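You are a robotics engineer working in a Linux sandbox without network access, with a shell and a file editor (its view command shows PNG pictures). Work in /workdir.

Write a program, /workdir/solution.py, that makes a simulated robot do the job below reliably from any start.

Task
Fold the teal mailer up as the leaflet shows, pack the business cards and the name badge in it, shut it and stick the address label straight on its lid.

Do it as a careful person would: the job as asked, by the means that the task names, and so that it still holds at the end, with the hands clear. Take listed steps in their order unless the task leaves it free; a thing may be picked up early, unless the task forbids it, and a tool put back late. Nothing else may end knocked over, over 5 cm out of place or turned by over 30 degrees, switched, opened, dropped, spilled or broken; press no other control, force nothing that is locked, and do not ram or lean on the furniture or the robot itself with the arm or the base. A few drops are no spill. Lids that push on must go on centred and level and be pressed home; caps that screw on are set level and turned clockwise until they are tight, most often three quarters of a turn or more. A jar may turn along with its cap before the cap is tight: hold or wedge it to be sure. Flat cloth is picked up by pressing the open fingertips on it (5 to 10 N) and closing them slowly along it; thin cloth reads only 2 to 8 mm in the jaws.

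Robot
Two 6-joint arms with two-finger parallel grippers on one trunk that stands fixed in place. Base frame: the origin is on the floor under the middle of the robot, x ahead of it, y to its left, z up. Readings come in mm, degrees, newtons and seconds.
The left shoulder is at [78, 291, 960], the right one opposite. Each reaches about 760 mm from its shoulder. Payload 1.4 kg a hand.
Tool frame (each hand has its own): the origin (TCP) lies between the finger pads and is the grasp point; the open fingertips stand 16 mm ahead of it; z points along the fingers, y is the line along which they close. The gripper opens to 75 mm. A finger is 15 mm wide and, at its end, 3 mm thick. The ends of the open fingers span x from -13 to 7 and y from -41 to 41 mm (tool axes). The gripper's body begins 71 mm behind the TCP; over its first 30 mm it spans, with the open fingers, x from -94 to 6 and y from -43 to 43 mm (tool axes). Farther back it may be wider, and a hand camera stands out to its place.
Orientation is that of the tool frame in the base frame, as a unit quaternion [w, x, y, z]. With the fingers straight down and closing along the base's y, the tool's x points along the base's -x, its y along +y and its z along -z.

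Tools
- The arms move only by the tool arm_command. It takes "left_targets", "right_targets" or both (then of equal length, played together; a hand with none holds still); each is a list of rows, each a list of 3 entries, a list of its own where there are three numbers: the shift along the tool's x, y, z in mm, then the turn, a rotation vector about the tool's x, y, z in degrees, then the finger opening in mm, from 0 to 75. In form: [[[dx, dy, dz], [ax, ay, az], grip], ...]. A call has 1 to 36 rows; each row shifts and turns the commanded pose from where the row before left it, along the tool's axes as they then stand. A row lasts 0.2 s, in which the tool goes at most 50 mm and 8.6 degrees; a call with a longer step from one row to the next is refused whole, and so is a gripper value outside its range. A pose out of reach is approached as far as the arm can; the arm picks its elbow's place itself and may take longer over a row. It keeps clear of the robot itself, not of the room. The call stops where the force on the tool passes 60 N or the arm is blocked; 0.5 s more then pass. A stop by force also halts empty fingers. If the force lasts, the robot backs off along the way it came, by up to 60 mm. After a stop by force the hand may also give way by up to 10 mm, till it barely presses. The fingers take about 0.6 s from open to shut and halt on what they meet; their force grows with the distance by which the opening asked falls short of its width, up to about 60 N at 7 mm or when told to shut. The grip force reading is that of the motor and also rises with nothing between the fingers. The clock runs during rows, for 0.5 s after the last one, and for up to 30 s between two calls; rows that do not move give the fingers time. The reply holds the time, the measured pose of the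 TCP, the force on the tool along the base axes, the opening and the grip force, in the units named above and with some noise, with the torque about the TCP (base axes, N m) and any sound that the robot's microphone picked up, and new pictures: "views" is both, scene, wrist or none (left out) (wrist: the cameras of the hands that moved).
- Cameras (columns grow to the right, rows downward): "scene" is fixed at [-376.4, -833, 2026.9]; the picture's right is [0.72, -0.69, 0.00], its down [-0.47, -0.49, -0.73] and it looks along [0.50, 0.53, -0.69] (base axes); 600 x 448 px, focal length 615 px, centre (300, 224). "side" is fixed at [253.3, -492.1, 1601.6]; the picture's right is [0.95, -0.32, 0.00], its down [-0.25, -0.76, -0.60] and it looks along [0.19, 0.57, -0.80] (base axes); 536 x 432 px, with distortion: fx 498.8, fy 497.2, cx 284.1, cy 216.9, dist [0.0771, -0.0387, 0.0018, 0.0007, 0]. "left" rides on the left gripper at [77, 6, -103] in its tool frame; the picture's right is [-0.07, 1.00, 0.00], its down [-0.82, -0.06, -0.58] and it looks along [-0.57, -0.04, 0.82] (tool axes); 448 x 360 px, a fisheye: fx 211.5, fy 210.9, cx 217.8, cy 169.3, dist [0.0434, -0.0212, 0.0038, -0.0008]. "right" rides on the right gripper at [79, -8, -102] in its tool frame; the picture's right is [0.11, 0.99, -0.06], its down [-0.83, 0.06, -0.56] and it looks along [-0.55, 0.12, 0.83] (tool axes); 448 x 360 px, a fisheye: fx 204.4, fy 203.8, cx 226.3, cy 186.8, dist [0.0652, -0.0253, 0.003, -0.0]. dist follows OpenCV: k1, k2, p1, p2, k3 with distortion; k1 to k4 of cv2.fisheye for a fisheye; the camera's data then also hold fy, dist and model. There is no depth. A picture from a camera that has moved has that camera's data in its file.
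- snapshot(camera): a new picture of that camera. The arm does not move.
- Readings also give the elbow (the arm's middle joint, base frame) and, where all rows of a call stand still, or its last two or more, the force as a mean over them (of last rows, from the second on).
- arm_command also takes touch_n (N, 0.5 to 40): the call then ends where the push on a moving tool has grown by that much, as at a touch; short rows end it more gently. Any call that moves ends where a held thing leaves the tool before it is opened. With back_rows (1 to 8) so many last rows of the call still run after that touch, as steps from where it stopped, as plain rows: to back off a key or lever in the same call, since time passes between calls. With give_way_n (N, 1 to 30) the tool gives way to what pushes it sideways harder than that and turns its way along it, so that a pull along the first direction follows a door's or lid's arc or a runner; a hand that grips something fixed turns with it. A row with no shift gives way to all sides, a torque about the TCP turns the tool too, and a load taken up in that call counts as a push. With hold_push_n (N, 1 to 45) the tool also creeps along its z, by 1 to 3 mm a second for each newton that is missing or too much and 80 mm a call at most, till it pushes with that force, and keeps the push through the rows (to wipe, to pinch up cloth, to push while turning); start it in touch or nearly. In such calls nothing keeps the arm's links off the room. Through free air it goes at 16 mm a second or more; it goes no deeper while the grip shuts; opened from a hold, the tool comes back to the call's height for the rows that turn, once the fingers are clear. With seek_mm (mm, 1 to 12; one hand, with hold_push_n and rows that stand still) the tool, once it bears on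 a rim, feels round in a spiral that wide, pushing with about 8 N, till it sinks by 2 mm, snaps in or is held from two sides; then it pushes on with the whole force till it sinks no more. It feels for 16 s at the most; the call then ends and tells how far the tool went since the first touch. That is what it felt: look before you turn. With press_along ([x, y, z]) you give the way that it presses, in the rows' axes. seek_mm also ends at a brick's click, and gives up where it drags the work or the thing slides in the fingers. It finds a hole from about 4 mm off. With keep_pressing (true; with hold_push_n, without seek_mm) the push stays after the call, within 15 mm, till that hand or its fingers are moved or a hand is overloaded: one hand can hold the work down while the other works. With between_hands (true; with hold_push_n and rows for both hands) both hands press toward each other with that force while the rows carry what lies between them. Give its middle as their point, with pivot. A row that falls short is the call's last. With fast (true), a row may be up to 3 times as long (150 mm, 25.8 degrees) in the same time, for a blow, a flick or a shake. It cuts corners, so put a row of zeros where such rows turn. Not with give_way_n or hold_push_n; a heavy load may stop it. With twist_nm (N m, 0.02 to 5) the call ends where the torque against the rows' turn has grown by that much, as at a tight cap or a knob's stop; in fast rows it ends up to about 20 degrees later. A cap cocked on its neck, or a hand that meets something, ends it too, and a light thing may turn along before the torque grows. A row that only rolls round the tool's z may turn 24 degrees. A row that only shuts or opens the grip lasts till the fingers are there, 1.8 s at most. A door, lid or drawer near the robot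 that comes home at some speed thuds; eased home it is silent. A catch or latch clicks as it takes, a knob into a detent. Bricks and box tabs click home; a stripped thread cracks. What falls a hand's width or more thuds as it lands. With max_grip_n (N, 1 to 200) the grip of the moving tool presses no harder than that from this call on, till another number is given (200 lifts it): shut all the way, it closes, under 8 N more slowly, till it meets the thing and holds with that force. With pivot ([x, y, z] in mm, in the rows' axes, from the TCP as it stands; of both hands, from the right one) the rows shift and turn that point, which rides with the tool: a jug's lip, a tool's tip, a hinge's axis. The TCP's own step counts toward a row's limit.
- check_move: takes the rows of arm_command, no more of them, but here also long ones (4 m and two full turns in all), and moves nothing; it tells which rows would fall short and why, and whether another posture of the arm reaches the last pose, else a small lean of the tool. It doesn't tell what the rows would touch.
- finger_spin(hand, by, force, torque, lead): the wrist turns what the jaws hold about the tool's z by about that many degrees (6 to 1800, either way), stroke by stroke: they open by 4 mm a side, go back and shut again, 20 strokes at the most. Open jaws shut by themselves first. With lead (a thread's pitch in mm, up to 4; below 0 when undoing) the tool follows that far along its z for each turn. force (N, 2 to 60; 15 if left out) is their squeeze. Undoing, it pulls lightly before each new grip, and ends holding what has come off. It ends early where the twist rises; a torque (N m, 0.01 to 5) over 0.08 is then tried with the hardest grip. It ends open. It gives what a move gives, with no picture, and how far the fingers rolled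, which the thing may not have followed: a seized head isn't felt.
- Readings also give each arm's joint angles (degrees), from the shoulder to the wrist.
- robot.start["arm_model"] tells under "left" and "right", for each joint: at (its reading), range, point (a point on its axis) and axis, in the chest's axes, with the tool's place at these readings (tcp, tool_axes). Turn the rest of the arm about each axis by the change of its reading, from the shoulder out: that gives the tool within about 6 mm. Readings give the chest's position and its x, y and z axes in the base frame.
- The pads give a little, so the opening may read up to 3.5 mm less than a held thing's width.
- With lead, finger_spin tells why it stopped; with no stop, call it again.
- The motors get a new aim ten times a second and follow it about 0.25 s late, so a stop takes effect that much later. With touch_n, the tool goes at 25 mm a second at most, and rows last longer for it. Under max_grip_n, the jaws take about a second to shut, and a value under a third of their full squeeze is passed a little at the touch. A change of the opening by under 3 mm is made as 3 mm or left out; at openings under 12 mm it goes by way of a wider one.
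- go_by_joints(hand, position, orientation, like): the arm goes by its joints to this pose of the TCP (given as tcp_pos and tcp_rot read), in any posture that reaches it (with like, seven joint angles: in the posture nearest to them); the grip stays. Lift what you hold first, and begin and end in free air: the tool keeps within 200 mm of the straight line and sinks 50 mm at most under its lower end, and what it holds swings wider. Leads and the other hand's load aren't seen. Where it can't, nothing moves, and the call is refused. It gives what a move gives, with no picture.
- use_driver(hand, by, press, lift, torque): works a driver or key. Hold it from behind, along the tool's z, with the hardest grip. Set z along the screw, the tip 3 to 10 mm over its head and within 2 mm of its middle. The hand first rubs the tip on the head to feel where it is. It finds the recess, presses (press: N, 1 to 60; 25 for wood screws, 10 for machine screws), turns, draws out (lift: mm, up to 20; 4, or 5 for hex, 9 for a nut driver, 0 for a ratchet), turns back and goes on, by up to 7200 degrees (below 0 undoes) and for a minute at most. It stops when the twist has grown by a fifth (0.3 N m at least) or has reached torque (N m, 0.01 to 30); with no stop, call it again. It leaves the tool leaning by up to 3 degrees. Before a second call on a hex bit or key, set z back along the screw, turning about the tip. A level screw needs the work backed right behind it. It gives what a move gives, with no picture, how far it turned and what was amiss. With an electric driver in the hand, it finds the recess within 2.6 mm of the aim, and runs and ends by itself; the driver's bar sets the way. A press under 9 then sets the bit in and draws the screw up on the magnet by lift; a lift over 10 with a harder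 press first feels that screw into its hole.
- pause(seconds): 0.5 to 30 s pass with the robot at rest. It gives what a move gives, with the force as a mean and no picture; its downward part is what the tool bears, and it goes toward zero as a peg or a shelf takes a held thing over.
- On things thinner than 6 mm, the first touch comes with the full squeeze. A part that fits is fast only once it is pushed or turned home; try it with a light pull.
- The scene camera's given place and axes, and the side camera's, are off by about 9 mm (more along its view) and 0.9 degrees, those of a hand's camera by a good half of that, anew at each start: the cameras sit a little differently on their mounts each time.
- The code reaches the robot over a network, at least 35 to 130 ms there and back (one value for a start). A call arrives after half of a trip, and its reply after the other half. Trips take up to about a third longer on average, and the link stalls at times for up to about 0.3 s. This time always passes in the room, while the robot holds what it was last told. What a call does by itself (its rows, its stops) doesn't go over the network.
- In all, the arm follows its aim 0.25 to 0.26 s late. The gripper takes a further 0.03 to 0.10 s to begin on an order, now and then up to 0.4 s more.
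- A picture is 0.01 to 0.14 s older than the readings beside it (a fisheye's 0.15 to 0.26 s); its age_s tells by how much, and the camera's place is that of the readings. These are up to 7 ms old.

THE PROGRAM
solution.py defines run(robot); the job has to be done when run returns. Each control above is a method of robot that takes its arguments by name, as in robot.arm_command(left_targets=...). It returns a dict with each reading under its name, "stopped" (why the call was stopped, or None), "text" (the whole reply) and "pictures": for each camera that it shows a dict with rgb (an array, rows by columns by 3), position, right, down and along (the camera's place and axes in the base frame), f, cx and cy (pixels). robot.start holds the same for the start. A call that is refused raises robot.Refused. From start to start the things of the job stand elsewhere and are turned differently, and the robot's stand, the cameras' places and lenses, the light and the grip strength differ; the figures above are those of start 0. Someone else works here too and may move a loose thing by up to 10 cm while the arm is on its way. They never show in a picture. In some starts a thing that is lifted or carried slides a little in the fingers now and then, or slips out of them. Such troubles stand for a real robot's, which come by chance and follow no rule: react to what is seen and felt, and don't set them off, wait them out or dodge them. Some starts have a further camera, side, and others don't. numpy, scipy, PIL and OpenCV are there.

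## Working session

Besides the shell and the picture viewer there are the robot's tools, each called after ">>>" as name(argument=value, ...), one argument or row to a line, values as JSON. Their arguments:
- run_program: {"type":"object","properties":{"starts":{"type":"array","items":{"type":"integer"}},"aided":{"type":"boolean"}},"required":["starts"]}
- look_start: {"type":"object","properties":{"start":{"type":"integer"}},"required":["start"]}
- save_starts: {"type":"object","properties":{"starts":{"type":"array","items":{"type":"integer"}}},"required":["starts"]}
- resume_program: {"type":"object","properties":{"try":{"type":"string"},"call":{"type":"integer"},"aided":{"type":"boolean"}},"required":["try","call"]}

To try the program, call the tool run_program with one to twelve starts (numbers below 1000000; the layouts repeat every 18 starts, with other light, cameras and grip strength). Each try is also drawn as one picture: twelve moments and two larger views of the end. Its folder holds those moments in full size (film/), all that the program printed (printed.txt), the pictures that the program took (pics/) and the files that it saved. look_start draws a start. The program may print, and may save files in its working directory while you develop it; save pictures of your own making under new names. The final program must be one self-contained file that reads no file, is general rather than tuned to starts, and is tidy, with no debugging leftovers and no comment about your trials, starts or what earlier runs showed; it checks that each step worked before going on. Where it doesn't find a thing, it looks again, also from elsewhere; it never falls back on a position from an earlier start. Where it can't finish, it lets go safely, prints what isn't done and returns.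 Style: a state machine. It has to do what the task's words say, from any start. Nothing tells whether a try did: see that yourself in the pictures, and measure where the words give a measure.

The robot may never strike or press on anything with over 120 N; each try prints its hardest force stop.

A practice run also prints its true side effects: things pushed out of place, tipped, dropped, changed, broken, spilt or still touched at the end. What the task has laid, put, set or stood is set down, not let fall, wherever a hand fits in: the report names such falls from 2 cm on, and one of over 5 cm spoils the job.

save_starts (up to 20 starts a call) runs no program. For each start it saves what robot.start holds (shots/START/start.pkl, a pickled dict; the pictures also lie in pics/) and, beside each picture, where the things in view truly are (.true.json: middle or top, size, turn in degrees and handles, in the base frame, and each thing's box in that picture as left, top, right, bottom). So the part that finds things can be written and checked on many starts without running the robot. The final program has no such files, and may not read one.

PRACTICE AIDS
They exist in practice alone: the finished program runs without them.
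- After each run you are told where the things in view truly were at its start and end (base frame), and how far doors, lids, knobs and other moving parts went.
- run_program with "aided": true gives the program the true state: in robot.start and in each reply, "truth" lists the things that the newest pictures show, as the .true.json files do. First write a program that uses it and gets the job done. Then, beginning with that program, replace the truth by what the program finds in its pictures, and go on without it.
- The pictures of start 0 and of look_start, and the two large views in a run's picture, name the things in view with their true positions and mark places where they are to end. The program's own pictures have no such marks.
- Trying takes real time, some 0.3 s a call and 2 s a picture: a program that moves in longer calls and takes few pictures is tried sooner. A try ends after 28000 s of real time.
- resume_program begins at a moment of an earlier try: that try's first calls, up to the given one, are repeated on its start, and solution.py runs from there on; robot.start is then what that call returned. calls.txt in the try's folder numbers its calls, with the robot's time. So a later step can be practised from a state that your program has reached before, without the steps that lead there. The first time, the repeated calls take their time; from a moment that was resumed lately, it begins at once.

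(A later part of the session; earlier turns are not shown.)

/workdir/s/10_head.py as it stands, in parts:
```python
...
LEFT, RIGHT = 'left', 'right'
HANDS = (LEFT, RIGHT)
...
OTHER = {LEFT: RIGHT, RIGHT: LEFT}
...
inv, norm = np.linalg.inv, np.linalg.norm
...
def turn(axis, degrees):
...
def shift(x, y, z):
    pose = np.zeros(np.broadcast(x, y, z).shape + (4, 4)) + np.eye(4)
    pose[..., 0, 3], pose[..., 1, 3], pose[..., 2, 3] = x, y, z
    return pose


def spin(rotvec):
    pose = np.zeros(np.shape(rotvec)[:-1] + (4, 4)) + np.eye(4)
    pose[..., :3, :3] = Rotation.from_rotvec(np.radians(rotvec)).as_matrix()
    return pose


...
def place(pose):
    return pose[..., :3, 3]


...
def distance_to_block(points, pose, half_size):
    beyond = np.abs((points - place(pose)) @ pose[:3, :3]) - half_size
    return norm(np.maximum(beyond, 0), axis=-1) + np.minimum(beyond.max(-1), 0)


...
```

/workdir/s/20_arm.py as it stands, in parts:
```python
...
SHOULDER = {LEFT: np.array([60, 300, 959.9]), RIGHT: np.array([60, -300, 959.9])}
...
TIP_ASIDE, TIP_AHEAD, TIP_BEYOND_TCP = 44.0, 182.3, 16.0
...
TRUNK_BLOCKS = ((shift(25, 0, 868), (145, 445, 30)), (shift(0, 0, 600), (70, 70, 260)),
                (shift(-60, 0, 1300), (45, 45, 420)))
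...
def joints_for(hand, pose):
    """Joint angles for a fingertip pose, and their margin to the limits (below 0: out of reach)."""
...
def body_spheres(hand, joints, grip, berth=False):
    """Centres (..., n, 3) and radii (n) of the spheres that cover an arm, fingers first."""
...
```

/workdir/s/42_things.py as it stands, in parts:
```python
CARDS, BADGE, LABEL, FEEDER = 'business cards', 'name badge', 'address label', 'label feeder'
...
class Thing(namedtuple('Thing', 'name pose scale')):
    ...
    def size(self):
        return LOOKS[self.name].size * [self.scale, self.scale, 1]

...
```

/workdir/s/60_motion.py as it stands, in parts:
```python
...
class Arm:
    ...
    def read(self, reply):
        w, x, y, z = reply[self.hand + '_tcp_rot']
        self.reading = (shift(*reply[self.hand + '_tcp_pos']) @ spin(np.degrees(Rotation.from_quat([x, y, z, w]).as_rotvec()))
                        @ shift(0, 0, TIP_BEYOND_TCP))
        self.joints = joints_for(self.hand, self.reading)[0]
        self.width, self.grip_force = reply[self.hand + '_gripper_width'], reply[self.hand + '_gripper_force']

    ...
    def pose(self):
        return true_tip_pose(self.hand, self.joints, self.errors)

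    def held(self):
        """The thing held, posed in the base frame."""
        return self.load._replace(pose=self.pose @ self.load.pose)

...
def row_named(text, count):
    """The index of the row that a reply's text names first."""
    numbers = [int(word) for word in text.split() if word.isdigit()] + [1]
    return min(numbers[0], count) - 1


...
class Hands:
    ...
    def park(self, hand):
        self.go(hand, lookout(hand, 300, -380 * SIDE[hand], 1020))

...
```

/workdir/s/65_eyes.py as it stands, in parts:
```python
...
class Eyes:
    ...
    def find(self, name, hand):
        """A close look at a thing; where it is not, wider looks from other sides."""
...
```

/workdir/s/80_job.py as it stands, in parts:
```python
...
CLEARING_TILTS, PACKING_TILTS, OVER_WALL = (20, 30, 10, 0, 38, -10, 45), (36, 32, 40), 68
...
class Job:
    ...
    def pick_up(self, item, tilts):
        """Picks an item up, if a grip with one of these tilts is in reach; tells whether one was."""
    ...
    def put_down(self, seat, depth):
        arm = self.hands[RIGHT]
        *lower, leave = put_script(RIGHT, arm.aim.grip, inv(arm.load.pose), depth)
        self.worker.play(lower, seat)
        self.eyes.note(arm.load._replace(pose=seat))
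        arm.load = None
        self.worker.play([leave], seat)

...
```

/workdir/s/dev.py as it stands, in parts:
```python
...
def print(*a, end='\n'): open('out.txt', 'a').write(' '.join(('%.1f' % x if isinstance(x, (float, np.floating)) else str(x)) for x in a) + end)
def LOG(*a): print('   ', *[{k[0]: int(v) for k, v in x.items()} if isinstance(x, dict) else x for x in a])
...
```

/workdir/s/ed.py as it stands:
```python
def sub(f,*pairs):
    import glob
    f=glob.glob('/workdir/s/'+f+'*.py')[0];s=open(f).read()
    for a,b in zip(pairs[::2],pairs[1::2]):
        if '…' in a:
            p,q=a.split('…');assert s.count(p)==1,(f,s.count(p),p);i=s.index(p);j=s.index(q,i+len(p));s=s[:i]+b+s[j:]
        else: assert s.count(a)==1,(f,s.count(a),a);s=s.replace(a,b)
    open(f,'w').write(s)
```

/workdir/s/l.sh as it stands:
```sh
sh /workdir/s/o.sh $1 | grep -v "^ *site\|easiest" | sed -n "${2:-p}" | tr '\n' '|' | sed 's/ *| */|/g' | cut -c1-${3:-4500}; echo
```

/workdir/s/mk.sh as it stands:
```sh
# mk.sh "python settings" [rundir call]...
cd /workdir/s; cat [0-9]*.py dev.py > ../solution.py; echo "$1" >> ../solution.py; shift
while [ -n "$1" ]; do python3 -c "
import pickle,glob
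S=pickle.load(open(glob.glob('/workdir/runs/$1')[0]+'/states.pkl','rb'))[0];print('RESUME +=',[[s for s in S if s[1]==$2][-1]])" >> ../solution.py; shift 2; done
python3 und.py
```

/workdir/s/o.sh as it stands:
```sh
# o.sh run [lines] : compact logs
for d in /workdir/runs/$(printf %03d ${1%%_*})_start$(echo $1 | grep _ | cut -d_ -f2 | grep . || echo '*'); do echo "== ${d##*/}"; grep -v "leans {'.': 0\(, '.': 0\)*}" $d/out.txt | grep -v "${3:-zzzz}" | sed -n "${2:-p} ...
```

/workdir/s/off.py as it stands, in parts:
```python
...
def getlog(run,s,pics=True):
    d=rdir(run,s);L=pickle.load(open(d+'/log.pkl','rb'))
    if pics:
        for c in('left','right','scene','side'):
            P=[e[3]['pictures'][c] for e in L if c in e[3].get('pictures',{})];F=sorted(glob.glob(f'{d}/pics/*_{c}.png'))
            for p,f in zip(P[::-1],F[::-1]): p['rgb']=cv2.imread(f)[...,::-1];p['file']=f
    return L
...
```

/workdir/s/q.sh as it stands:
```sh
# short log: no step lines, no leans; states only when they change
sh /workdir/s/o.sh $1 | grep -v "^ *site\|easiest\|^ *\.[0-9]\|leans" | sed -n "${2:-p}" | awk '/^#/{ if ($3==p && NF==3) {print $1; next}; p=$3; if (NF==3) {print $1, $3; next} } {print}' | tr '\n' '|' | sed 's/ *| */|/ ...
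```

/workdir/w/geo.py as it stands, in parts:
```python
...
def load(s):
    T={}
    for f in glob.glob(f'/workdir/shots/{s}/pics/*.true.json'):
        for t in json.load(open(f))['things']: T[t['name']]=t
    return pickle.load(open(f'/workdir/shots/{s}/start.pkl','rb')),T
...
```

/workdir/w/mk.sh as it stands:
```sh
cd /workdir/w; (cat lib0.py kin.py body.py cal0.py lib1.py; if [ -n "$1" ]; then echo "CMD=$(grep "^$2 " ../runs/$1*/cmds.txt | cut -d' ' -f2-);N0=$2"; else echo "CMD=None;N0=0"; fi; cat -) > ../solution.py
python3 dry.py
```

>>> resume_program(
  try="129_start200",
  call=144,
)

```text
start 200: the program ran to its end; ended at 318 s after 52 calls; force stops 0; side effects: post badge broken; post badge is still touched; picture: runs/131_start200/film.png
truly, at the start (base frame, mm): teal mailer middle [524.0, 171.0, 745.0], turned 109.0 degrees; business cards middle [495.0, -233.0, 752.0], turned -18.0 degrees; teal mailer inside top [521.0, 170.0, 746.0], turned 109.0 degrees; name badge middle [444.0, -78.0, 752.0], turned 55.0 degrees; address label middle [407.0, 435.0, 819.0], turned -75.0 degrees; teal mailer right lid wing middle [328.0, 223.0, 745.0], turned to 0.0 degrees (shut 90.0, open 0.0); teal mailer lid middle [367.0, 116.0, 745.0], turned to -0.0 degrees (shut 90.0, open 0.0); teal mailer right back ear middle [406.0, 260.0, 745.0], turned to 0.0 degrees (shut 90.0, open 0.0); name slat middle [430.0, -392.0, 761.0], turned -83.0 degrees; teal mailer tuck flap middle [292.0, 90.0, 745.0], turned to -0.0 degrees (shut 90.0, open 0.0); teal mailer back wall middle [445.0, 144.0, 745.0], turned to -0.0 degrees (shut 90.0, open 0.0); name slat middle [468.0, -387.0, 761.0], turned -83.0 degrees; teal mailer right outer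 wall middle [481.0, 294.0, 745.0], turned to -0.0 degrees (shut 90.0, open 0.0); teal mailer right wall top middle [471.0, 324.0, 745.0], turned to 0.0 degrees (shut 90.0, open 0.0); teal mailer left lid wing middle [403.0, 8.0, 745.0], turned to 0.0 degrees (shut 90.0, open 0.0); teal mailer right inner wall middle [461.0, 353.0, 745.0], turned to 0.0 degrees (shut 90.0, open 0.0)
truly, at the end (base frame, mm): teal mailer middle [524.0, 171.0, 745.0], turned 109.0 degrees; business cards middle [495.0, -233.0, 752.0], turned -18.0 degrees; teal mailer inside top [521.0, 170.0, 746.0], turned 109.0 degrees; name badge middle [442.0, -78.0, 752.0], turned 56.0 degrees; address label middle [407.0, 435.0, 819.0], turned -75.0 degrees; teal mailer left lid wing middle [403.0, 8.0, 745.0], turned to 0.0 degrees (shut 90.0, open 0.0); teal mailer left back ear middle [487.0, 28.0, 745.0], turned to 0.0 degrees (shut 90.0, open 0.0); teal mailer left inner wall middle [588.0, -10.0, 745.0], turned to 0.0 degrees (shut 90.0, open 0.0); teal mailer left wall top middle [578.0, 19.0, 745.0], turned to 0.0 degrees (shut 90.0, open 0.0); teal mailer left outer wall middle [568.0, 49.0, 745.0], turned to -0.0 degrees (shut 90.0, open 0.0); teal mailer lid middle [367.0, 116.0, 745.0], turned to -0.0 degrees (shut 90.0, open 0.0); teal mailer back wall middle [445.0, 144.0, 745.0], turned to -0.0 degrees (shut 90.0, open 0.0); teal mailer tuck flap middle [292.0, 90.0, 745.0], turned to -0.0 degrees (shut 90.0, open 0.0); teal mailer left front ear middle [643.0, 83.0, 745.0], turned to -0.0 degrees (shut 90.0, open 0.0); label feeder middle [450.0, 446.0, 781.0], turned -75.0 degrees; name slat middle [468.0, -387.0, 761.0], turned -83.0 degrees
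truly, parts that move: teal mailer right lid wing turns from 90 (shut) to 0 (open) degrees: 0 at the start, 0 to 0 on the way, 0 at the end; teal mailer lid turns from 90 (shut) to 0 (open) degrees: -0 at the start, -0 to -0 on the way, -0 at the end; teal mailer right back ear turns from 90 (shut) to 0 (open) degrees: 0 at the start, 0 to 0 on the way, 0 at the end; teal mailer tuck flap turns from 90 (shut) to 0 (open) degrees: -0 at the start, -0 to -0 on the way, -0 at the end; teal mailer back wall turns from 90 (shut) to 0 (open) degrees: -0 at the start, -0 to -0 on the way, -0 at the end; teal mailer right outer wall turns from 90 (shut) to 0 (open) degrees: -0 at the start, -0 to -0 on the way, -0 at the end; teal mailer right wall top turns from 90 (shut) to 0 (open) degrees: 0 at the start, 0 to 0 on the way, 0 at the end; teal mailer left lid wing turns from 90 (shut) to 0 (open) degrees: 0 at the start, 0 to 0 on the way, 0 at the end
```

```bash
cd /workdir/s && sh q.sh 130_200 p 4000
```

```text
== 130_start200|
grep: /workdir/runs/130_start200/out.txt: No such file or directory
```

```bash
cd /workdir/s && sh q.sh 131_200 p 4000
```

```text
== 131_start200|name badge [69.7 34.8 16 ]|g 36.04 35.9 0.1|g 35.79 35.9 0.1|g 35.54 35.9 0.1|g 35.29 35.1 0.0|g 35.04 35.1 0.1|g 34.79 35.1 0.1|g 34.54 35.1 0.1|g 34.29 34.0 0.1|g 34.04 34.0 0.0|g 33.79 34.0 0.1|g 33.54 34.0 0.0|g 33.29 33.3 1.6|g 33.04 31.4 4.7|up 31.4 5.2|name badge [68.5 34.3 16 ]|g 35.46 35.1 0.0|g 35.21 35.1 0.1|g 34.96 35.1 0.1|g 34.71 35.1 0.0|g 34.46 34.0 0.1|g 34.21 34.0 0.0|g 33.96 34.0 0.1|g 33.71 34.0 0.2|g 33.46 32.9 0.0|g 33.21 32.9 0.0|g 32.96 32.9 0.0|g 32.71 32.9 0.1|g 32.46 32.2 0.5|g 32.21 32.2 0.5|g 31.96 32.2 0.2|g 31.71 31.8 2.2|!#190 heard: crack|g 31.46 31.8 0.0|g 31.21 30.7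 0.1|g 30.96 30.7 0.1|g 30.71 30.7 0.0|g 30.46 30.7 0.0|g 30.21 30.0 1.6|g 29.96 30.3 1.1|Traceback (most recent call last):|File "<string>", line 5, in <module>|File "solution.py", line 2257, in pick_up|self.hands.grasp(RIGHT, item.size[Y], HOLDING_GRIP[item.name])|File "solution.py", line 1200, in grasp|raise Setback(f'the {hand} hand finds nothing to hold')|<run_path>.Setback: the right hand finds nothing to hold||#196 t318 real 62 cpu 2 MB 132|
```

```bash
cd /workdir/s && cp ../bak/129/60_motion.py ../bak/129/80_job.py . && cat > /tmp/e.py <<'EOF'
from ed import sub
sub('60', "width - np.array([3.4, 3.6, 4.2, 5]):", "width - np.arange(0.4, 5, 0.4):",
"            arm.squeeze = force\n", "            arm.squeeze = force\n            LOG('t', arm.width, arm.grip_force)\n")
EOF
PYTHONPATH=. python3 /tmp/e.py; cat > /tmp/p1.txt <<'EOF'
PATCH='''
for name in (BADGE,)*6:
    JOB.hands.park(LEFT)
    item = JOB.eyes.find(name, RIGHT); print(item.size[1])
    if JOB.pick_up(item, CLEARING_TILTS):
        a = JOB.hands[RIGHT]; print('up', a.width, a.grip_force)
        seat = item.pose if (a.held().pose[:3, 0] @ item.pose[:3, 0]) > 0 else item.pose @ turn(Z, 180)
        JOB.put_down(seat, 35)
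raise SystemExit
'''
EOF
sh mk.sh "$(cat /tmp/p1.txt)" 129_start200 144 129_start203 374; cat > last.sh <<'EOF'
d=$(ls -dt /workdir/runs/*_start* | head -1); sh /workdir/s/q.sh $(basename $d | sed 's/start//') "${1:-p}" ${2:-4000}
EOF
```

```text
(no output)
```

>>> resume_program(
  try="129_start200",
  call=144,
)

```text
start 200: the program ran to its end; ended at 376 s after 91 calls; force stops 0; side effects: none; picture: runs/132_start200/film.png
truly, at the start (base frame, mm): teal mailer middle [524.0, 171.0, 745.0], turned 109.0 degrees; business cards middle [495.0, -233.0, 752.0], turned -18.0 degrees; teal mailer inside top [521.0, 170.0, 746.0], turned 109.0 degrees; name badge middle [444.0, -78.0, 752.0], turned 55.0 degrees; address label middle [407.0, 435.0, 819.0], turned -75.0 degrees; teal mailer right lid wing middle [328.0, 223.0, 745.0], turned to 0.0 degrees (shut 90.0, open 0.0); teal mailer lid middle [367.0, 116.0, 745.0], turned to -0.0 degrees (shut 90.0, open 0.0); teal mailer right back ear middle [406.0, 260.0, 745.0], turned to 0.0 degrees (shut 90.0, open 0.0); name slat middle [430.0, -392.0, 761.0], turned -83.0 degrees; teal mailer tuck flap middle [292.0, 90.0, 745.0], turned to -0.0 degrees (shut 90.0, open 0.0); teal mailer back wall middle [445.0, 144.0, 745.0], turned to -0.0 degrees (shut 90.0, open 0.0); name slat middle [468.0, -387.0, 761.0], turned -83.0 degrees; teal mailer right outer wall middle [481.0, 294.0, 745.0], turned to -0.0 degrees (shut 90.0, open 0.0); teal mailer right wall top middle [471.0, 324.0, 745.0], turned to 0.0 degrees (shut 90.0, open 0.0); teal mailer left lid wing middle [403.0, 8.0, 745.0], turned to 0.0 degrees (shut 90.0, open 0.0); teal mailer right inner wall middle [461.0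, 353.0, 745.0], turned to 0.0 degrees (shut 90.0, open 0.0)
truly, at the end (base frame, mm): teal mailer middle [524.0, 171.0, 745.0], turned 109.0 degrees; business cards middle [495.0, -233.0, 752.0], turned -18.0 degrees; teal mailer inside top [521.0, 170.0, 746.0], turned 109.0 degrees; name badge middle [442.0, -92.0, 752.0], turned 55.0 degrees; address label middle [407.0, 435.0, 819.0], turned -75.0 degrees; teal mailer left lid wing middle [403.0, 8.0, 745.0], turned to 0.0 degrees (shut 90.0, open 0.0); teal mailer left back ear middle [487.0, 28.0, 745.0], turned to 0.0 degrees (shut 90.0, open 0.0); teal mailer left inner wall middle [588.0, -10.0, 745.0], turned to 0.0 degrees (shut 90.0, open 0.0); teal mailer left wall top middle [578.0, 19.0, 745.0], turned to 0.0 degrees (shut 90.0, open 0.0); teal mailer left outer wall middle [568.0, 49.0, 745.0], turned to -0.0 degrees (shut 90.0, open 0.0); teal mailer lid middle [367.0, 116.0, 745.0], turned to -0.0 degrees (shut 90.0, open 0.0); teal mailer tuck flap middle [292.0, 90.0, 745.0], turned to -0.0 degrees (shut 90.0, open 0.0); teal mailer back wall middle [445.0, 144.0, 745.0], turned to -0.0 degrees (shut 90.0, open 0.0); teal mailer left front ear middle [643.0, 83.0, 745.0], turned to -0.0 degrees (shut 90.0, open 0.0); name slat middle [468.0, -387.0, 761.0], turned -83.0 degrees; name slat middle [430.0, -392.0, 761.0], turned -83.0 degrees
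truly, parts that move: teal mailer right lid wing turns from 90 (shut) to 0 (open) degrees: 0 at the start, 0 to 0 on the way, 0 at the end; teal mailer lid turns from 90 (shut) to 0 (open) degrees: -0 at the start, -0 to -0 on the way, -0 at the end; teal mailer right back ear turns from 90 (shut) to 0 (open) degrees: 0 at the start, 0 to 0 on the way, 0 at the end; teal mailer tuck flap turns from 90 (shut) to 0 (open) degrees: -0 at the start, -0 to -0 on the way, -0 at the end; teal mailer back wall turns from 90 (shut) to 0 (open) degrees: -0 at the start, -0 to -0 on the way, -0 at the end; teal mailer right outer wall turns from 90 (shut) to 0 (open) degrees: -0 at the start, -0 to -0 on the way, -0 at the end; teal mailer right wall top turns from 90 (shut) to 0 (open) degrees: 0 at the start, 0 to 0 on the way, 0 at the end; teal mailer left lid wing turns from 90 (shut) to 0 (open) degrees: 0 at the start, 0 to 0 on the way, 0 at the end
```

```bash
cd /workdir/s && sh last.sh
```

```text
== 132_start200|34.8|t 35.1 0.1|grasp 34.4 35.1 0.1|t 32.6 4.8|grasp 34.0 32.6 4.3|up 32.6 4.6|34.6|t 34.8 0.1|grasp 34.2 34.8 0.2|t 32.6 3.8|grasp 33.8 32.6 4.8|up 32.6 4.7|34.5|t 32.6 3.5|grasp 34.1 32.6 3.5|up 32.6 3.8|34.6|t 34.8 0.0|grasp 34.2 34.8 0.0|t 32.2 4.7|grasp 33.8 32.2 4.6|up 32.2 5.0|34.5|t 34.0 0.0|grasp 34.1 34.0 0.1|t 34.0 0.1|grasp 33.7 34.0 0.1|t 31.8 4.8|grasp 33.3 31.8 5.1|up 31.8 4.9|34.4|t 32.6 1.2|grasp 34.0 32.6 1.3|up 32.6 1.0|#235 t376 real 111 cpu 4 MB 142|
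```

```bash
cd /workdir/s && grep -n "ITEMS" [0-9]*.py | cut -c1-190; cat 20_arm.py | sed -n 1,118p; cat pos.py; grep -h "meet the" ../runs/12[0-9]_*/out.txt | cut -c1-20; grep -l "meet the" ../runs/12[0-9]_*/out.txt
```

```text
42_things.py:2:ITEMS, STUCK_LABEL = (CARDS, BADGE), 'label on the lid'
42_things.py:63:    spread = np.r_[pose_spread, 0.05 if name in ITEMS else 1e-3]
74_worker.py:62:        strains, best = self.judge(script, sites, (MAILER,) + ITEMS, leans, blocks)
74_worker.py:81:        strains = self.strains(hand, poses, opening, (MAILER,) + ITEMS)
76_shove.py:33:        fixed = bench.distance(ground, (MAILER,) + ITEMS)
80_job.py:82:        return [self.bench.things[name] for name in ITEMS if name not in self.bench.packed]
80_job.py:87:        gaps = self.bench.distance(points, (MAILER,) + ITEMS).min(1)
# ------------------------------------------------------------------------------------ the arms

SHOULDER = {LEFT: np.array([60, 300, 959.9]), RIGHT: np.array([60, -300, 959.9])}
LINKS = np.array([20.0, 264.0, 252.24, 74.0])
ELBOW_BEND = 13.76
LONGEST_SPAN = 513.0        # of upper arm and forearm: any straighter, and the elbow may flip
TIP_ASIDE, TIP_AHEAD, TIP_BEYOND_TCP = 44.0, 182.3, 16.0
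JOINT_LOW = np.array([-148.0, -88, ELBOW_BEND + 4, -88, 2, -118])
JOINT_HIGH = np.array([173.0, 118, 175, 88, 178, 118])
JOINT_AXIS = (Z, Y, Y, Y, X, Z)
JOINT_STIFFNESS = np.radians([80.0, 80, 80, 10, 10, 10])      # N m for each degree of lag
JOINT_DRAG = np.array([0.13, 0.37, 0.25, 0.28, 0.26, 0.22])   # lag that friction causes
MASSES = ((1, 1.47, (0, 0, 132)), (2, 0.98, (0, 0, 126)), (3, 0.47, (-50, 0, 59)),
          (4, 0.4, (0, 0, 0)), (5, 0.75, (0, 0, 71)))         # link, kg, place on the link
WIDE_OPEN = 75.0

# The robot's shape, as spheres (x, y, z, radius) in the frames of its links, and as blocks.
FINGER_SPHERES = np.array([(2, 1, -4, 4), (-2, 2, -13, 7), (-16, 3, -25, 8), (-1, 3, -26, 8),
                           (-28, 6, -38, 10), (-4, 6, -41, 10), (-42, 12, -54, 14),
                           (-8, 13, -61, 15), (-62, 14, -66, 13), (-83, 14, -70, 13)], float)
HAND_SPHERES = np.array([(-44, 0, z, 30) for z in (-116, -150, -185)]
                        + [(x, y, -89, 15) for x in (-80, -43, -6) for y in (-36, 0, 36)]
                        + [(-78, 0, -111, 16), (5, 0, -138, 9), (40, 0, -138, 9), (86, 0, -136, 20)], float)
LINK_SPHERES = {3: np.array([(-45, 0, 66, 42), (-65, 0, 66, 42), (0, 0, 0, 48), (-50, 0, 20, 36)], float),
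                2: np.array([(0, 0, z, 42) for z in (0, 50, 100, 150, 200)], float)}
BERTH_SPHERES = {1: np.array([(0, 0, z, 52) for z in (-30, 20, 80, 140, 200)], float),     # kept free of the other arm
                 2: np.array([(0, 0, z, 74) for z in (0, 45, 90, 135)], float)}
TIP_SPHERES, GRIPPER, BERTH = np.r_[0:4, 10:14], slice(0, 40), slice(45, 54)      # parts of what body_spheres gives
TRUNK_BLOCKS = ((shift(25, 0, 868), (145, 445, 30)), (shift(0, 0, 600), (70, 70, 260)),
                (shift(-60, 0, 1300), (45, 45, 420)))

# An arm's errors: joint zeros, base shift, base tilt, sag, play, and its camera's mount.
ZEROS, BASE, TILT, SAG, PLAY, MOUNT = (slice(a, b) for a, b in itertools.pairwise((0, 6, 9, 11, 15, 17, 23)))
ERROR_MEAN = np.r_[np.zeros(9), 0, -0.9, 0.02, 0.02, 0.3, 0.3, 0.13, 0.1, np.zeros(6)]
ERROR_SPREAD = np.r_[0.5, 0.5, 0.5, 1.5, 1.5, 3, 5, 3, 2.5, 0.35, 0.45, 0.02, 0.03, 0.08, 0.12, 0.1, 0.07,
                     3, 3, 5.5, 0.35, 0.35, 0.35]


def link_frames(hand, joints):
    """Frames of the six links and, last, of the fingertips: (..., 7, 4, 4)."""
    q, s = np.moveaxis(np.asarray(joints, float), -1, 0), SIDE[hand]
    steps = (shift(*SHOULDER[hand]) @ turn(Z, s * q[0]), shift(LINKS[0], 0, 0) @ turn(Y, q[1]),
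             shift(0, 0, LINKS[1]) @ turn(Y, q[2] - ELBOW_BEND),
             shift(0, 0, LINKS[2]) @ turn(Y, q[3] + ELBOW_BEND),
             shift(0, 0, LINKS[3]) @ turn(X, s * (q[4] - 90)), turn(Z, s * q[5]),
             shift(TIP_ASIDE, 0, TIP_AHEAD))
    return np.stack(list(itertools.accumulate(steps, np.matmul)), -3)


def tip_pose(hand, joints):
    return link_frames(hand, joints)[..., 6, :, :]


def joints_for(hand, pose):
    """Joint angles for a fingertip pose, and their margin to the limits (below 0: out of reach)."""
    wrist = place(pose @ shift(-TIP_ASIDE, 0, -TIP_AHEAD)) - SHOULDER[hand]
    heading = atan(wrist[..., 1], wrist[..., 0])
    local = turn(Z, -heading) @ pose
    pitch = atan(local[..., 0, 2], local[..., 2, 2]) % 360
    swing = -np.degrees(np.arcsin(np.clip(local[..., 1, 2], -1, 1)))
    roll = atan(local[..., 1, 0], local[..., 1, 1])
    out = np.hypot(wrist[..., 0], wrist[..., 1]) - LINKS[0] - LINKS[3] * sin(pitch)
    up = wrist[..., 2] - LINKS[3] * cos(pitch)
    span = np.hypot(out, up)
    cosine = (np.minimum(span, LONGEST_SPAN) ** 2 - LINKS[1] ** 2 - LINKS[2] ** 2) / (2 * LINKS[1] * LINKS[2])
    elbow = np.degrees(np.arccos(np.clip(cosine, -1, 1)))
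    lift = atan(out, up) - atan(LINKS[2] * sin(elbow), LINKS[1] + LINKS[2] * cos(elbow))
    s = SIDE[hand]
    joints = np.stack([s * heading, lift, elbow + ELBOW_BEND, pitch - lift - elbow - ELBOW_BEND,
                       90 + s * swing, s * roll], -1)
    return joints, np.minimum(np.minimum(joints - JOINT_LOW, JOINT_HIGH - joints).min(-1), LONGEST_SPAN - span)


def joint_torques(hand, frames, point, force):
    """Torques (N m) about the joints' axes of a force that acts at a point."""
    s = SIDE[hand]
    axes = np.stack([frames[..., j, :3, axis] for j, axis in enumerate(JOINT_AXIS)], -2)
    moments = np.cross(point[..., None, :] - frames[..., :6, :3, 3], np.asarray(force)[..., None, :])
    return (axes * moments).sum(-1) * [s, 1, 1, 1, s, s] / 1000


def pushing_joints(hand, joints, force):
    """The angles to command for an arm that stands at these angles to exert a force with its fingertips."""
    frames = link_frames(hand, joints)
    return joints + joint_torques(hand, frames, place(frames[..., 6, :, :]), force) / JOINT_STIFFNESS


def true_tip_pose(hand, joints, errors):
    """Where the fingertips really are when the motors read these angles."""
    frames = link_frames(hand, joints)
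    load = sum(joint_torques(hand, frames, place(frames[..., link, :, :] @ shift(*at)), -9.81 * kg * UP)
               * (np.arange(6) <= link) for link, kg, at in MASSES)
    bent = joints + errors[ZEROS]
    bent[..., 1:5] += errors[SAG] * load[..., 1:5]
    bent[..., 3:5] += errors[PLAY] * np.tanh(load[..., 3:5] / 0.1)
    base = shift(*SHOULDER[hand] + errors[BASE]) @ spin(np.r_[errors[TILT], 0]) @ shift(*-SHOULDER[hand])
    return base @ tip_pose(hand, bent)


def body_spheres(hand, joints, grip, berth=False):
    """Centres (..., n, 3) and radii (n) of the spheres that cover an arm, fingers first."""
    frames = link_frames(hand, joints)
    tip, half = frames[..., 6, :, :], np.asarray(grip) / 2
    parts = [(tip @ shift(0, half, 0), FINGER_SPHERES), (tip @ shift(0, -half, 0), FINGER_SPHERES * [1, -1, 1, 1]),
             (tip, HAND_SPHERES)] + [(frames[..., link, :, :], balls) for link, balls in LINK_SPHERES.items()]
    if berth:
        parts += [(frames[..., link, :, :], balls) for link, balls in BERTH_SPHERES.items()]
    return (np.concatenate([carry(frame, balls[:, :3]) for frame, balls in parts], -2),
            np.concatenate([balls[:, 3] for _, balls in parts]))


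def sphere_gap(first, second):
    """The least gap between two sets of spheres."""
    (a, a_radii), (b, b_radii) = first, second
    squares = (a * a).sum(-1)[..., None] + (b * b).sum(-1)[..., None, :] - 2 * a @ np.swapaxes(b, -1, -2)
    return (np.sqrt(np.maximum(squares, 0)) - a_radii[:, None] - b_radii).min((-1, -2))


exec(open('offd.py').read())
run,s,h,a,b=sys.argv[1:6];L=getlog(int(run),int(s))
for e in L:
    if int(a)<=e[0]<=int(b) and h+'_tcp_pos' in e[3] and (e[1]!='arm_command' or h+'_targets' in e[2]):
        if e[1]=='snapshot': print(e[0],'snap',end='|'); continue
        r=e[3];w,x,y,z=r[h+'_tcp_rot'];P=shift(*r[h+'_tcp_pos'])@spin(np.degrees(Rotation.from_quat([x,y,z,w]).as_rotvec()))@shift(0,0,TIP_BEYOND_TCP);j=joints_for(h,P)[0]
        T=true_tip_pose(h,j,e[4][h][4]);print(e[0],'%d,%d,%d'%tuple(place(T)),'e%d,%d,%d'%tuple(place(T-e[4][h][2]).round()),'tilt%d'%np.degrees(np.arccos(-T[2,2])),'w%.0f'%r[h+'_gripper_width'],*([np.int32(j)] if len(sys.argv)>6 else []),end='|')
print()
   !#242 right hand 
   !#521 left hand o
   !#321 left hand o
   !#433 right hand 
   !#451 right hand 
   !#458 right hand 
../runs/127_start13/out.txt
../runs/127_start9/out.txt
../runs/129_start200/out.txt
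../runs/129_start213/out.txt
```

```bash
cd /workdir/s && cat > mt.py <<'EOF'
exec(open('offd.py').read())
for run,s,n,h in eval(sys.argv[1]):
    L=getlog(run,s);e=[e for e in L if e[0]==n][0];msg=[v for k,v in e[3].items() if 'out of reach' in k][0]
    rows=e[2][h+'_targets'];tcp=shift(0,0,-TIP_BEYOND_TCP);P=[e[4][h][0]@tcp]
    for r in rows[::-1]: P.insert(0,P[0]@inv(shift(*r[0])@spin(np.array(r[1]))))
    P=np.array(P)@inv(tcp);k=row_named(msg,len(rows))+1
    print(run,s,n,len(rows),msg[:150])
    o=OTHER[h];oc=body_spheres(o,joints_for(o,e[4][o][0])[0],e[3][o+'_gripper_width'],True)
    for i in range(max(k-2,0),min(k+2,len(P))):
        q,m=joints_for(h,P[i]);c,r=body_spheres(h,q,rows[i-1][2],True)
        D=np.array([distance_to_block(c[:49],*b)-r[:49] for b in TRUNK_BLOCKS]);a,b=np.unravel_index(D.argmin(),D.shape)
        G=norm(c[:,None]-oc[0],axis=-1)-r[:,None]-oc[1];u,v=np.unravel_index(G.argmin(),G.shape)
        print('  ','*' if i==k else ' ',np.int32(place(P[i])),np.int32(q),'trunk',int(D.min()),'b%d s%d'%(a,b),np.int32(c[b]),'other',int(G.min()),u,v)
    print('   read',np.int32(e[3][h+'_joint angles']))
EOF
python3 mt.py "[(127,13,242,'right'),(127,13,521,'left'),(127,9,321,'left'),(129,200,433,'right'),(129,213,451,'right'),(129,213,458,'right')]" 2>&1 | tail -40
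```

```text
127 13 242 23 row 3 (row 3: the arm would meet the robot's body; short by 5.0 mm and 1.0 degrees)
     [256 -63 765] [ 53  14 141   2  86 -38] trunk -19 b0 s45 [  67 -290  930] other 41 14 23
     [257 -63 756] [ 56  15 145  -6  91 -38] trunk -19 b0 s45 [  66 -290  930] other 39 16 23
   * [260 -63 749] [ 56  17 146 -11  93 -38] trunk -18 b0 s45 [  65 -290  931] other 35 16 23
     [264 -62 742] [ 57  19 148 -16  95 -38] trunk -18 b0 s45 [  65 -291  931] other 32 16 23
   read [ 55  15   0 146  -7  91 -39]
127 13 521 2 row 2 (row 2: the arm would meet the robot's body; short by 5.0 mm and 2.0 degrees)
     [338 128 758] [ 47  24 135   1 128  38] trunk -17 b0 s45 [ 65 294 932] other 126 37 9
     [333 132 753] [ 48  26 133   4 129  38] trunk -16 b0 s45 [ 64 294 933] other 122 37 9
   * [329 135 749] [ 49  28 131   7 129  38] trunk -16 b0 s45 [ 63 295 933] other 118 37 9
   read [ 49  22   0 133   1 131  43]
127 9 321 22 row 4 (row 4: the arm would meet the robot's body; short by 7.0 mm and 0.0 degrees)
     [310 418 757] [-52  29 135  10  38 -34] trunk -16 b0 s45 [ 63 304 933] other 194 45 25
     [310 411 751] [-51  30 137   7  38 -32] trunk -15 b0 s45 [ 62 303 934] other 194 45 25
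   * [310 405 745] [-50  31 139   4  38 -31] trunk -15 b0 s45 [ 62 303 934] other 193 29 9
     [311 399 748] [-49  29 141   1  39 -29] trunk -16 b0 s45 [ 63 304 933] other 186 29 9
   read [-51  30   0 137   6  39 -32]
129 200 433 23 row 12 (row 12: the arm would meet the robot's body; short by 19.0 mm and 2.0 degrees)
     [ 331 -325  905] [ -1 -22 141  26  97   7] trunk -17 b0 s45 [  91 -300  932] other 466 52 50
     [ 307 -304  907] [  3 -29 144  30  98   8] trunk -16 b0 s45 [  94 -297  933] other 465 53 50
   * [ 278 -285  906] [  9 -37 147  35  99  10] trunk -13 b0 s45 [  97 -293  936] other 470 53 50
     [ 278 -267  907] [ 15 -36 147  35 101  12] trunk -14 b0 s45 [  96 -289  935] other 470 53 50
   read [  5 -34   0 145  33  98   9]
129 213 451 18 row 16 (row 16: the arm would meet the other arm; short by 19.0 mm and 0.0 degrees)
     [334 -93 881] [ 38  13 107  45  85 -29] trunk -19 b0 s45 [  70 -291  930] other 16 37 17
     [331 -82 851] [ 39  16 111  38  86 -27] trunk -18 b0 s45 [  68 -292  931] other -4 37 17
   * [327 -77 833] [ 40  18 113  34  86 -26] trunk -18 b0 s45 [  68 -293  931] other -9 37 17
     [325 -75 824] [ 41  19 114  32  86 -25] trunk -18 b0 s45 [  67 -293  931] other -8 37 17
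   read [ 39  16   0 111  38  85 -27]
129 213 458 14 row 11 (row 11: the arm would meet the other arm; short by 8.0 mm and 2.0 degrees)
     [324 -91 883] [ 34  14 105  48  78 -15] trunk -19 b0 s45 [  70 -293  930] other 18 37 18
     [326 -85 862] [ 36  16 108  42  81 -19] trunk -18 b0 s45 [  69 -293  931] other 3 37 16
   * [326 -79 841] [ 39  17 111  37  83 -22] trunk -18 b0 s45 [  68 -293  931] other -8 37 17
     [325 -76 829] [ 40  18 113  34  85 -24] trunk -18 b0 s45 [  67 -293  931] other -12 37 17
   read [ 38  17   0 110  39  82 -21]
```

```bash
cd /workdir/s && sed -i 's/c\[:49\]/c[:45]/;s/r\[:49\]/r[:45]/;s/range(max(k-2,0),min(k+2,len(P)))/range(k-1,k+1)/' mt.py && python3 mt.py "[(127,13,242,'right'),(127,13,521,'left'),(127,9,321,'left'),(129,200,433,'right')]" 2>&1 | grep trunk; cat > /tmp/j.py <<'EOF'
exec(open('offd.py').read())
A=[]
for d in sorted(glob.glob('/workdir/runs/12[7-9]_start*')):
    try: L=pickle.load(open(d+'/log.pkl','rb'))
    except Exception: continue
    for e in L:
        if e[1]!='arm_command' or e[3]['stopped'] or any('out of reach' in k for k in e[3]): continue
        for h in HANDS:
            if h+'_targets' not in e[2]: continue
            rows=e[2][h+'_targets'];tcp=shift(0,0,-TIP_BEYOND_TCP);P=[e[4][h][0]@tcp]
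            for r in rows[::-1]: P.insert(0,P[0]@inv(shift(*r[0])@spin(np.array(r[1]))))
            P=np.array(P)@inv(tcp);q,m=joints_for(h,P);c,r=body_spheres(h,q,30)
            D=distance_to_block(c,*TRUNK_BLOCKS[0])-r
            A.append(np.c_[q,D.min(1),D.argmin(1),place(P)])
A=np.vstack(A);print(len(A))
print(np.int32(A[np.argsort(A[:,1])[:200:20]]));print(np.int32(A[np.argsort(A[:,6])[:200:20]]));print(np.int32(A[np.argsort(-A[:,2])[:200:40]]))
EOF
python3 /tmp/j.py
```

```text
     [257 -63 756] [ 56  15 145  -6  91 -38] trunk -1 b0 s9 [180 -10 831] other 39 16 23
   * [260 -63 749] [ 56  17 146 -11  93 -38] trunk 4 b0 s25 [189 -19 842] other 35 16 23
     [333 132 753] [ 48  26 133   4 129  38] trunk 15 b0 s35 [182 110 804] other 122 37 9
   * [329 135 749] [ 49  28 131   7 129  38] trunk 16 b0 s35 [179 112 803] other 118 37 9
     [310 411 751] [-51  30 137   7  38 -32] trunk 22 b0 s34 [191 456 818] other 194 45 25
   * [310 405 745] [-50  31 139   4  38 -31] trunk 24 b0 s34 [191 449 812] other 193 29 9
     [ 307 -304  907] [  3 -29 144  30  98   8] trunk 49 b0 s35 [ 159 -280  967] other 465 53 50
   * [ 278 -285  906] [  9 -37 147  35  99  10] trunk 48 b0 s35 [ 130 -271  966] other 470 53 50
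131142
[[   7  -59  160   19   68  -40   35   35  300 -225  953]
 [  25  -54  158   13   85  -65   95   31  321 -203  976]
 [   5  -53  156   21   75   89  101   29  306 -187  984]
 [  24  -53  157   15   84  -65   96   31  322 -206  972]
 [   8  -51  155   22   77   91  104   29  308 -180  985]
 [   7  -50  151   26   77   90  114   29  307 -183  993]
 [   3  -50  159   12   61  -74   98   29  336  231  965]
 [   6  -49  157   12   63  -72  103   29  337  225  970]
 [  21  -49  159   14   94  -64   79   29  327  255  941]
 [ -22  -48  156   25   53   70   88   29  304 -248  971]]
[[ -59   23  132   30   39  -46   -5   35  275  433  791]
 [  35   24  148  -42   76   44    3   35  331   18  783]
 [  44   27  111   34   94   38    5   35  294  -48  789]
 [  55    3  142    6   91  -39    6   25  259  -66  807]
 [  54   37   90   43   97   52    7   35  294  -53  803]
 [  28   20  151  -40   71   39    8   35  336   52  788]
 [  70   50   83   47  157    6    8   35  348  -14  853]
 [   1   20  153  -27   55   18    9   35  333 -175  764]
 [   8   21  160  -44   61   26   10   35  336  151  769]
 [ -58   31  120   26   29    2   11   35  345  459  832]]
[[   0   11  170  -60  110  -73   26   38  372  407  841]
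 [   3    7  166  -40  116  -70   33   35  354  401  823]
 [  46  -27  165  -18  106  -97   43   25  342 -135  938]
 [   2   10  165  -43  115  -71   41   38  364  404  819]
 [  42  -11  164  -44   87  -60   76   25  353  -74  924]]
```

```bash
cd /workdir/s && python3 - <<'EOF'
s=open('/tmp/j.py').read()
s=s[:s.index("            D=distance")]+"""            k=(c[...,0]-r<185)&(c[...,2]<900); A.append(np.c_[c[k],np.broadcast_to(r,k.shape)[k],np.nonzero(k)[1]])
            B.append((norm(c-SHOULDER[h]-[15,0,0],axis=-1)-r)[:,:36].min(1))
A=np.vstack(A);B=np.concatenate(B);print(np.sort(B)[:40:4].round())
for z in range(740,900,15):
    a=A[(A[:,2]>=z)&(A[:,2]<z+15)]
    if len(a): print(z,len(a),np.int32(a[np.argsort(a[:,0]-a[:,3])[:3]]).tolist())
"""
s=s.replace('A=[]','A=[];B=[]')
open('/tmp/j2.py','w').write(s)
EOF
python3 /tmp/j2.py; sed -i "s/np.int32(c\[b\]),'other'/np.int32(c[b]),np.int32(c[35]),'other'/" mt.py;  python3 mt.py "[(127,13,242,'right'),(127,9,321,'left')]" | grep '\*'; sh l.sh 129_213 '/fold_wings/,/fold_flap/p' 900; grep -A2 "fold_wings$" ../runs/129_start213/out.txt | grep site
```

```text
[53. 64. 69. 73. 78. 82. 92. 96. 97. 97.]
770 12 [[184, 290, 777, 20, 35], [185, 299, 777, 20, 35], [186, 307, 777, 20, 35]]
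785 50 [[157, 435, 794, 20, 35], [158, 436, 793, 20, 35], [158, 436, 793, 20, 35]]
800 146 [[144, 448, 812, 20, 35], [152, 443, 803, 20, 35], [155, 456, 813, 20, 35]]
815 195 [[137, 453, 821, 20, 35], [183, 461, 815, 20, 35], [187, 121, 823, 20, 35]]
830 75 [[122, 462, 840, 20, 35], [123, 459, 837, 20, 35], [130, 458, 830, 20, 35]]
845 57 [[128, 462, 848, 20, 35], [164, 477, 854, 9, 34], [202, -658, 848, 42, 37]]
860 28 [[138, 464, 868, 20, 35], [157, 482, 863, 9, 34], [158, 479, 860, 9, 34]]
875 40 [[175, 483, 888, 9, 34], [190, 80, 875, 20, 35], [200, -589, 879, 30, 21]]
890 39 [[152, 465, 897, 20, 35], [183, -615, 894, 30, 22], [183, -615, 894, 30, 22]]
   * [260 -63 749] [ 56  17 146 -11  93 -38] trunk 4 b0 s25 [189 -19 842] [ 230 -190  842] other 35 16 23
   * [310 405 745] [-50  31 139   4  38 -31] trunk 24 b0 s34 [191 449 812] [157 429 788] other 193 29 9
#435 t1062 fold_wings|leans {'r': 0, 'l': -18}|M 409,-24,744/-114 lw=102|#450 t1120 fold_wings|leans {'r': 24}|!#451 right hand out of reach, approached as far as the arm can: row 16 (row 16: the arm would meet the other arm; s|fold_wings: a pose was out of reach|#451 t1129 fold_wings|M 409,-23,744/-113|leans {'r': 24}|!#458 right hand out of reach, approached as far as the arm can: row 11 (row 11: the arm would meet the other arm; s|fold_wings: a pose was out of reach|#458 t1148 fold_wings|M 409,-23,744/-114|leans {'r': 24}|M 397,-4,744/-90 LID=7|leans {'r': -18, 'l': 0}|M 400,-1,744/-89 rw=99|#487 t1238 fold_wings|#487 t1238 fold_flap|

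    site 0 False 31.9 [31] 17
    site 0 (array([395. ,   0. , 744.4]), np.float64(-90.0)) 43.2 [139] 17
    site 0 (array([395. ,   0. , 744.4]), np.float64(-90.0)) 43.5 [135] 17
    site 0 (array([395. ,   0. , 744.4]), np.float64(-90.0)) 43.5 [138] 17
    site 0 (array([395. , -72. , 744.4]), np.float64(-98.0)) 11.0 [15, 19] 4
```

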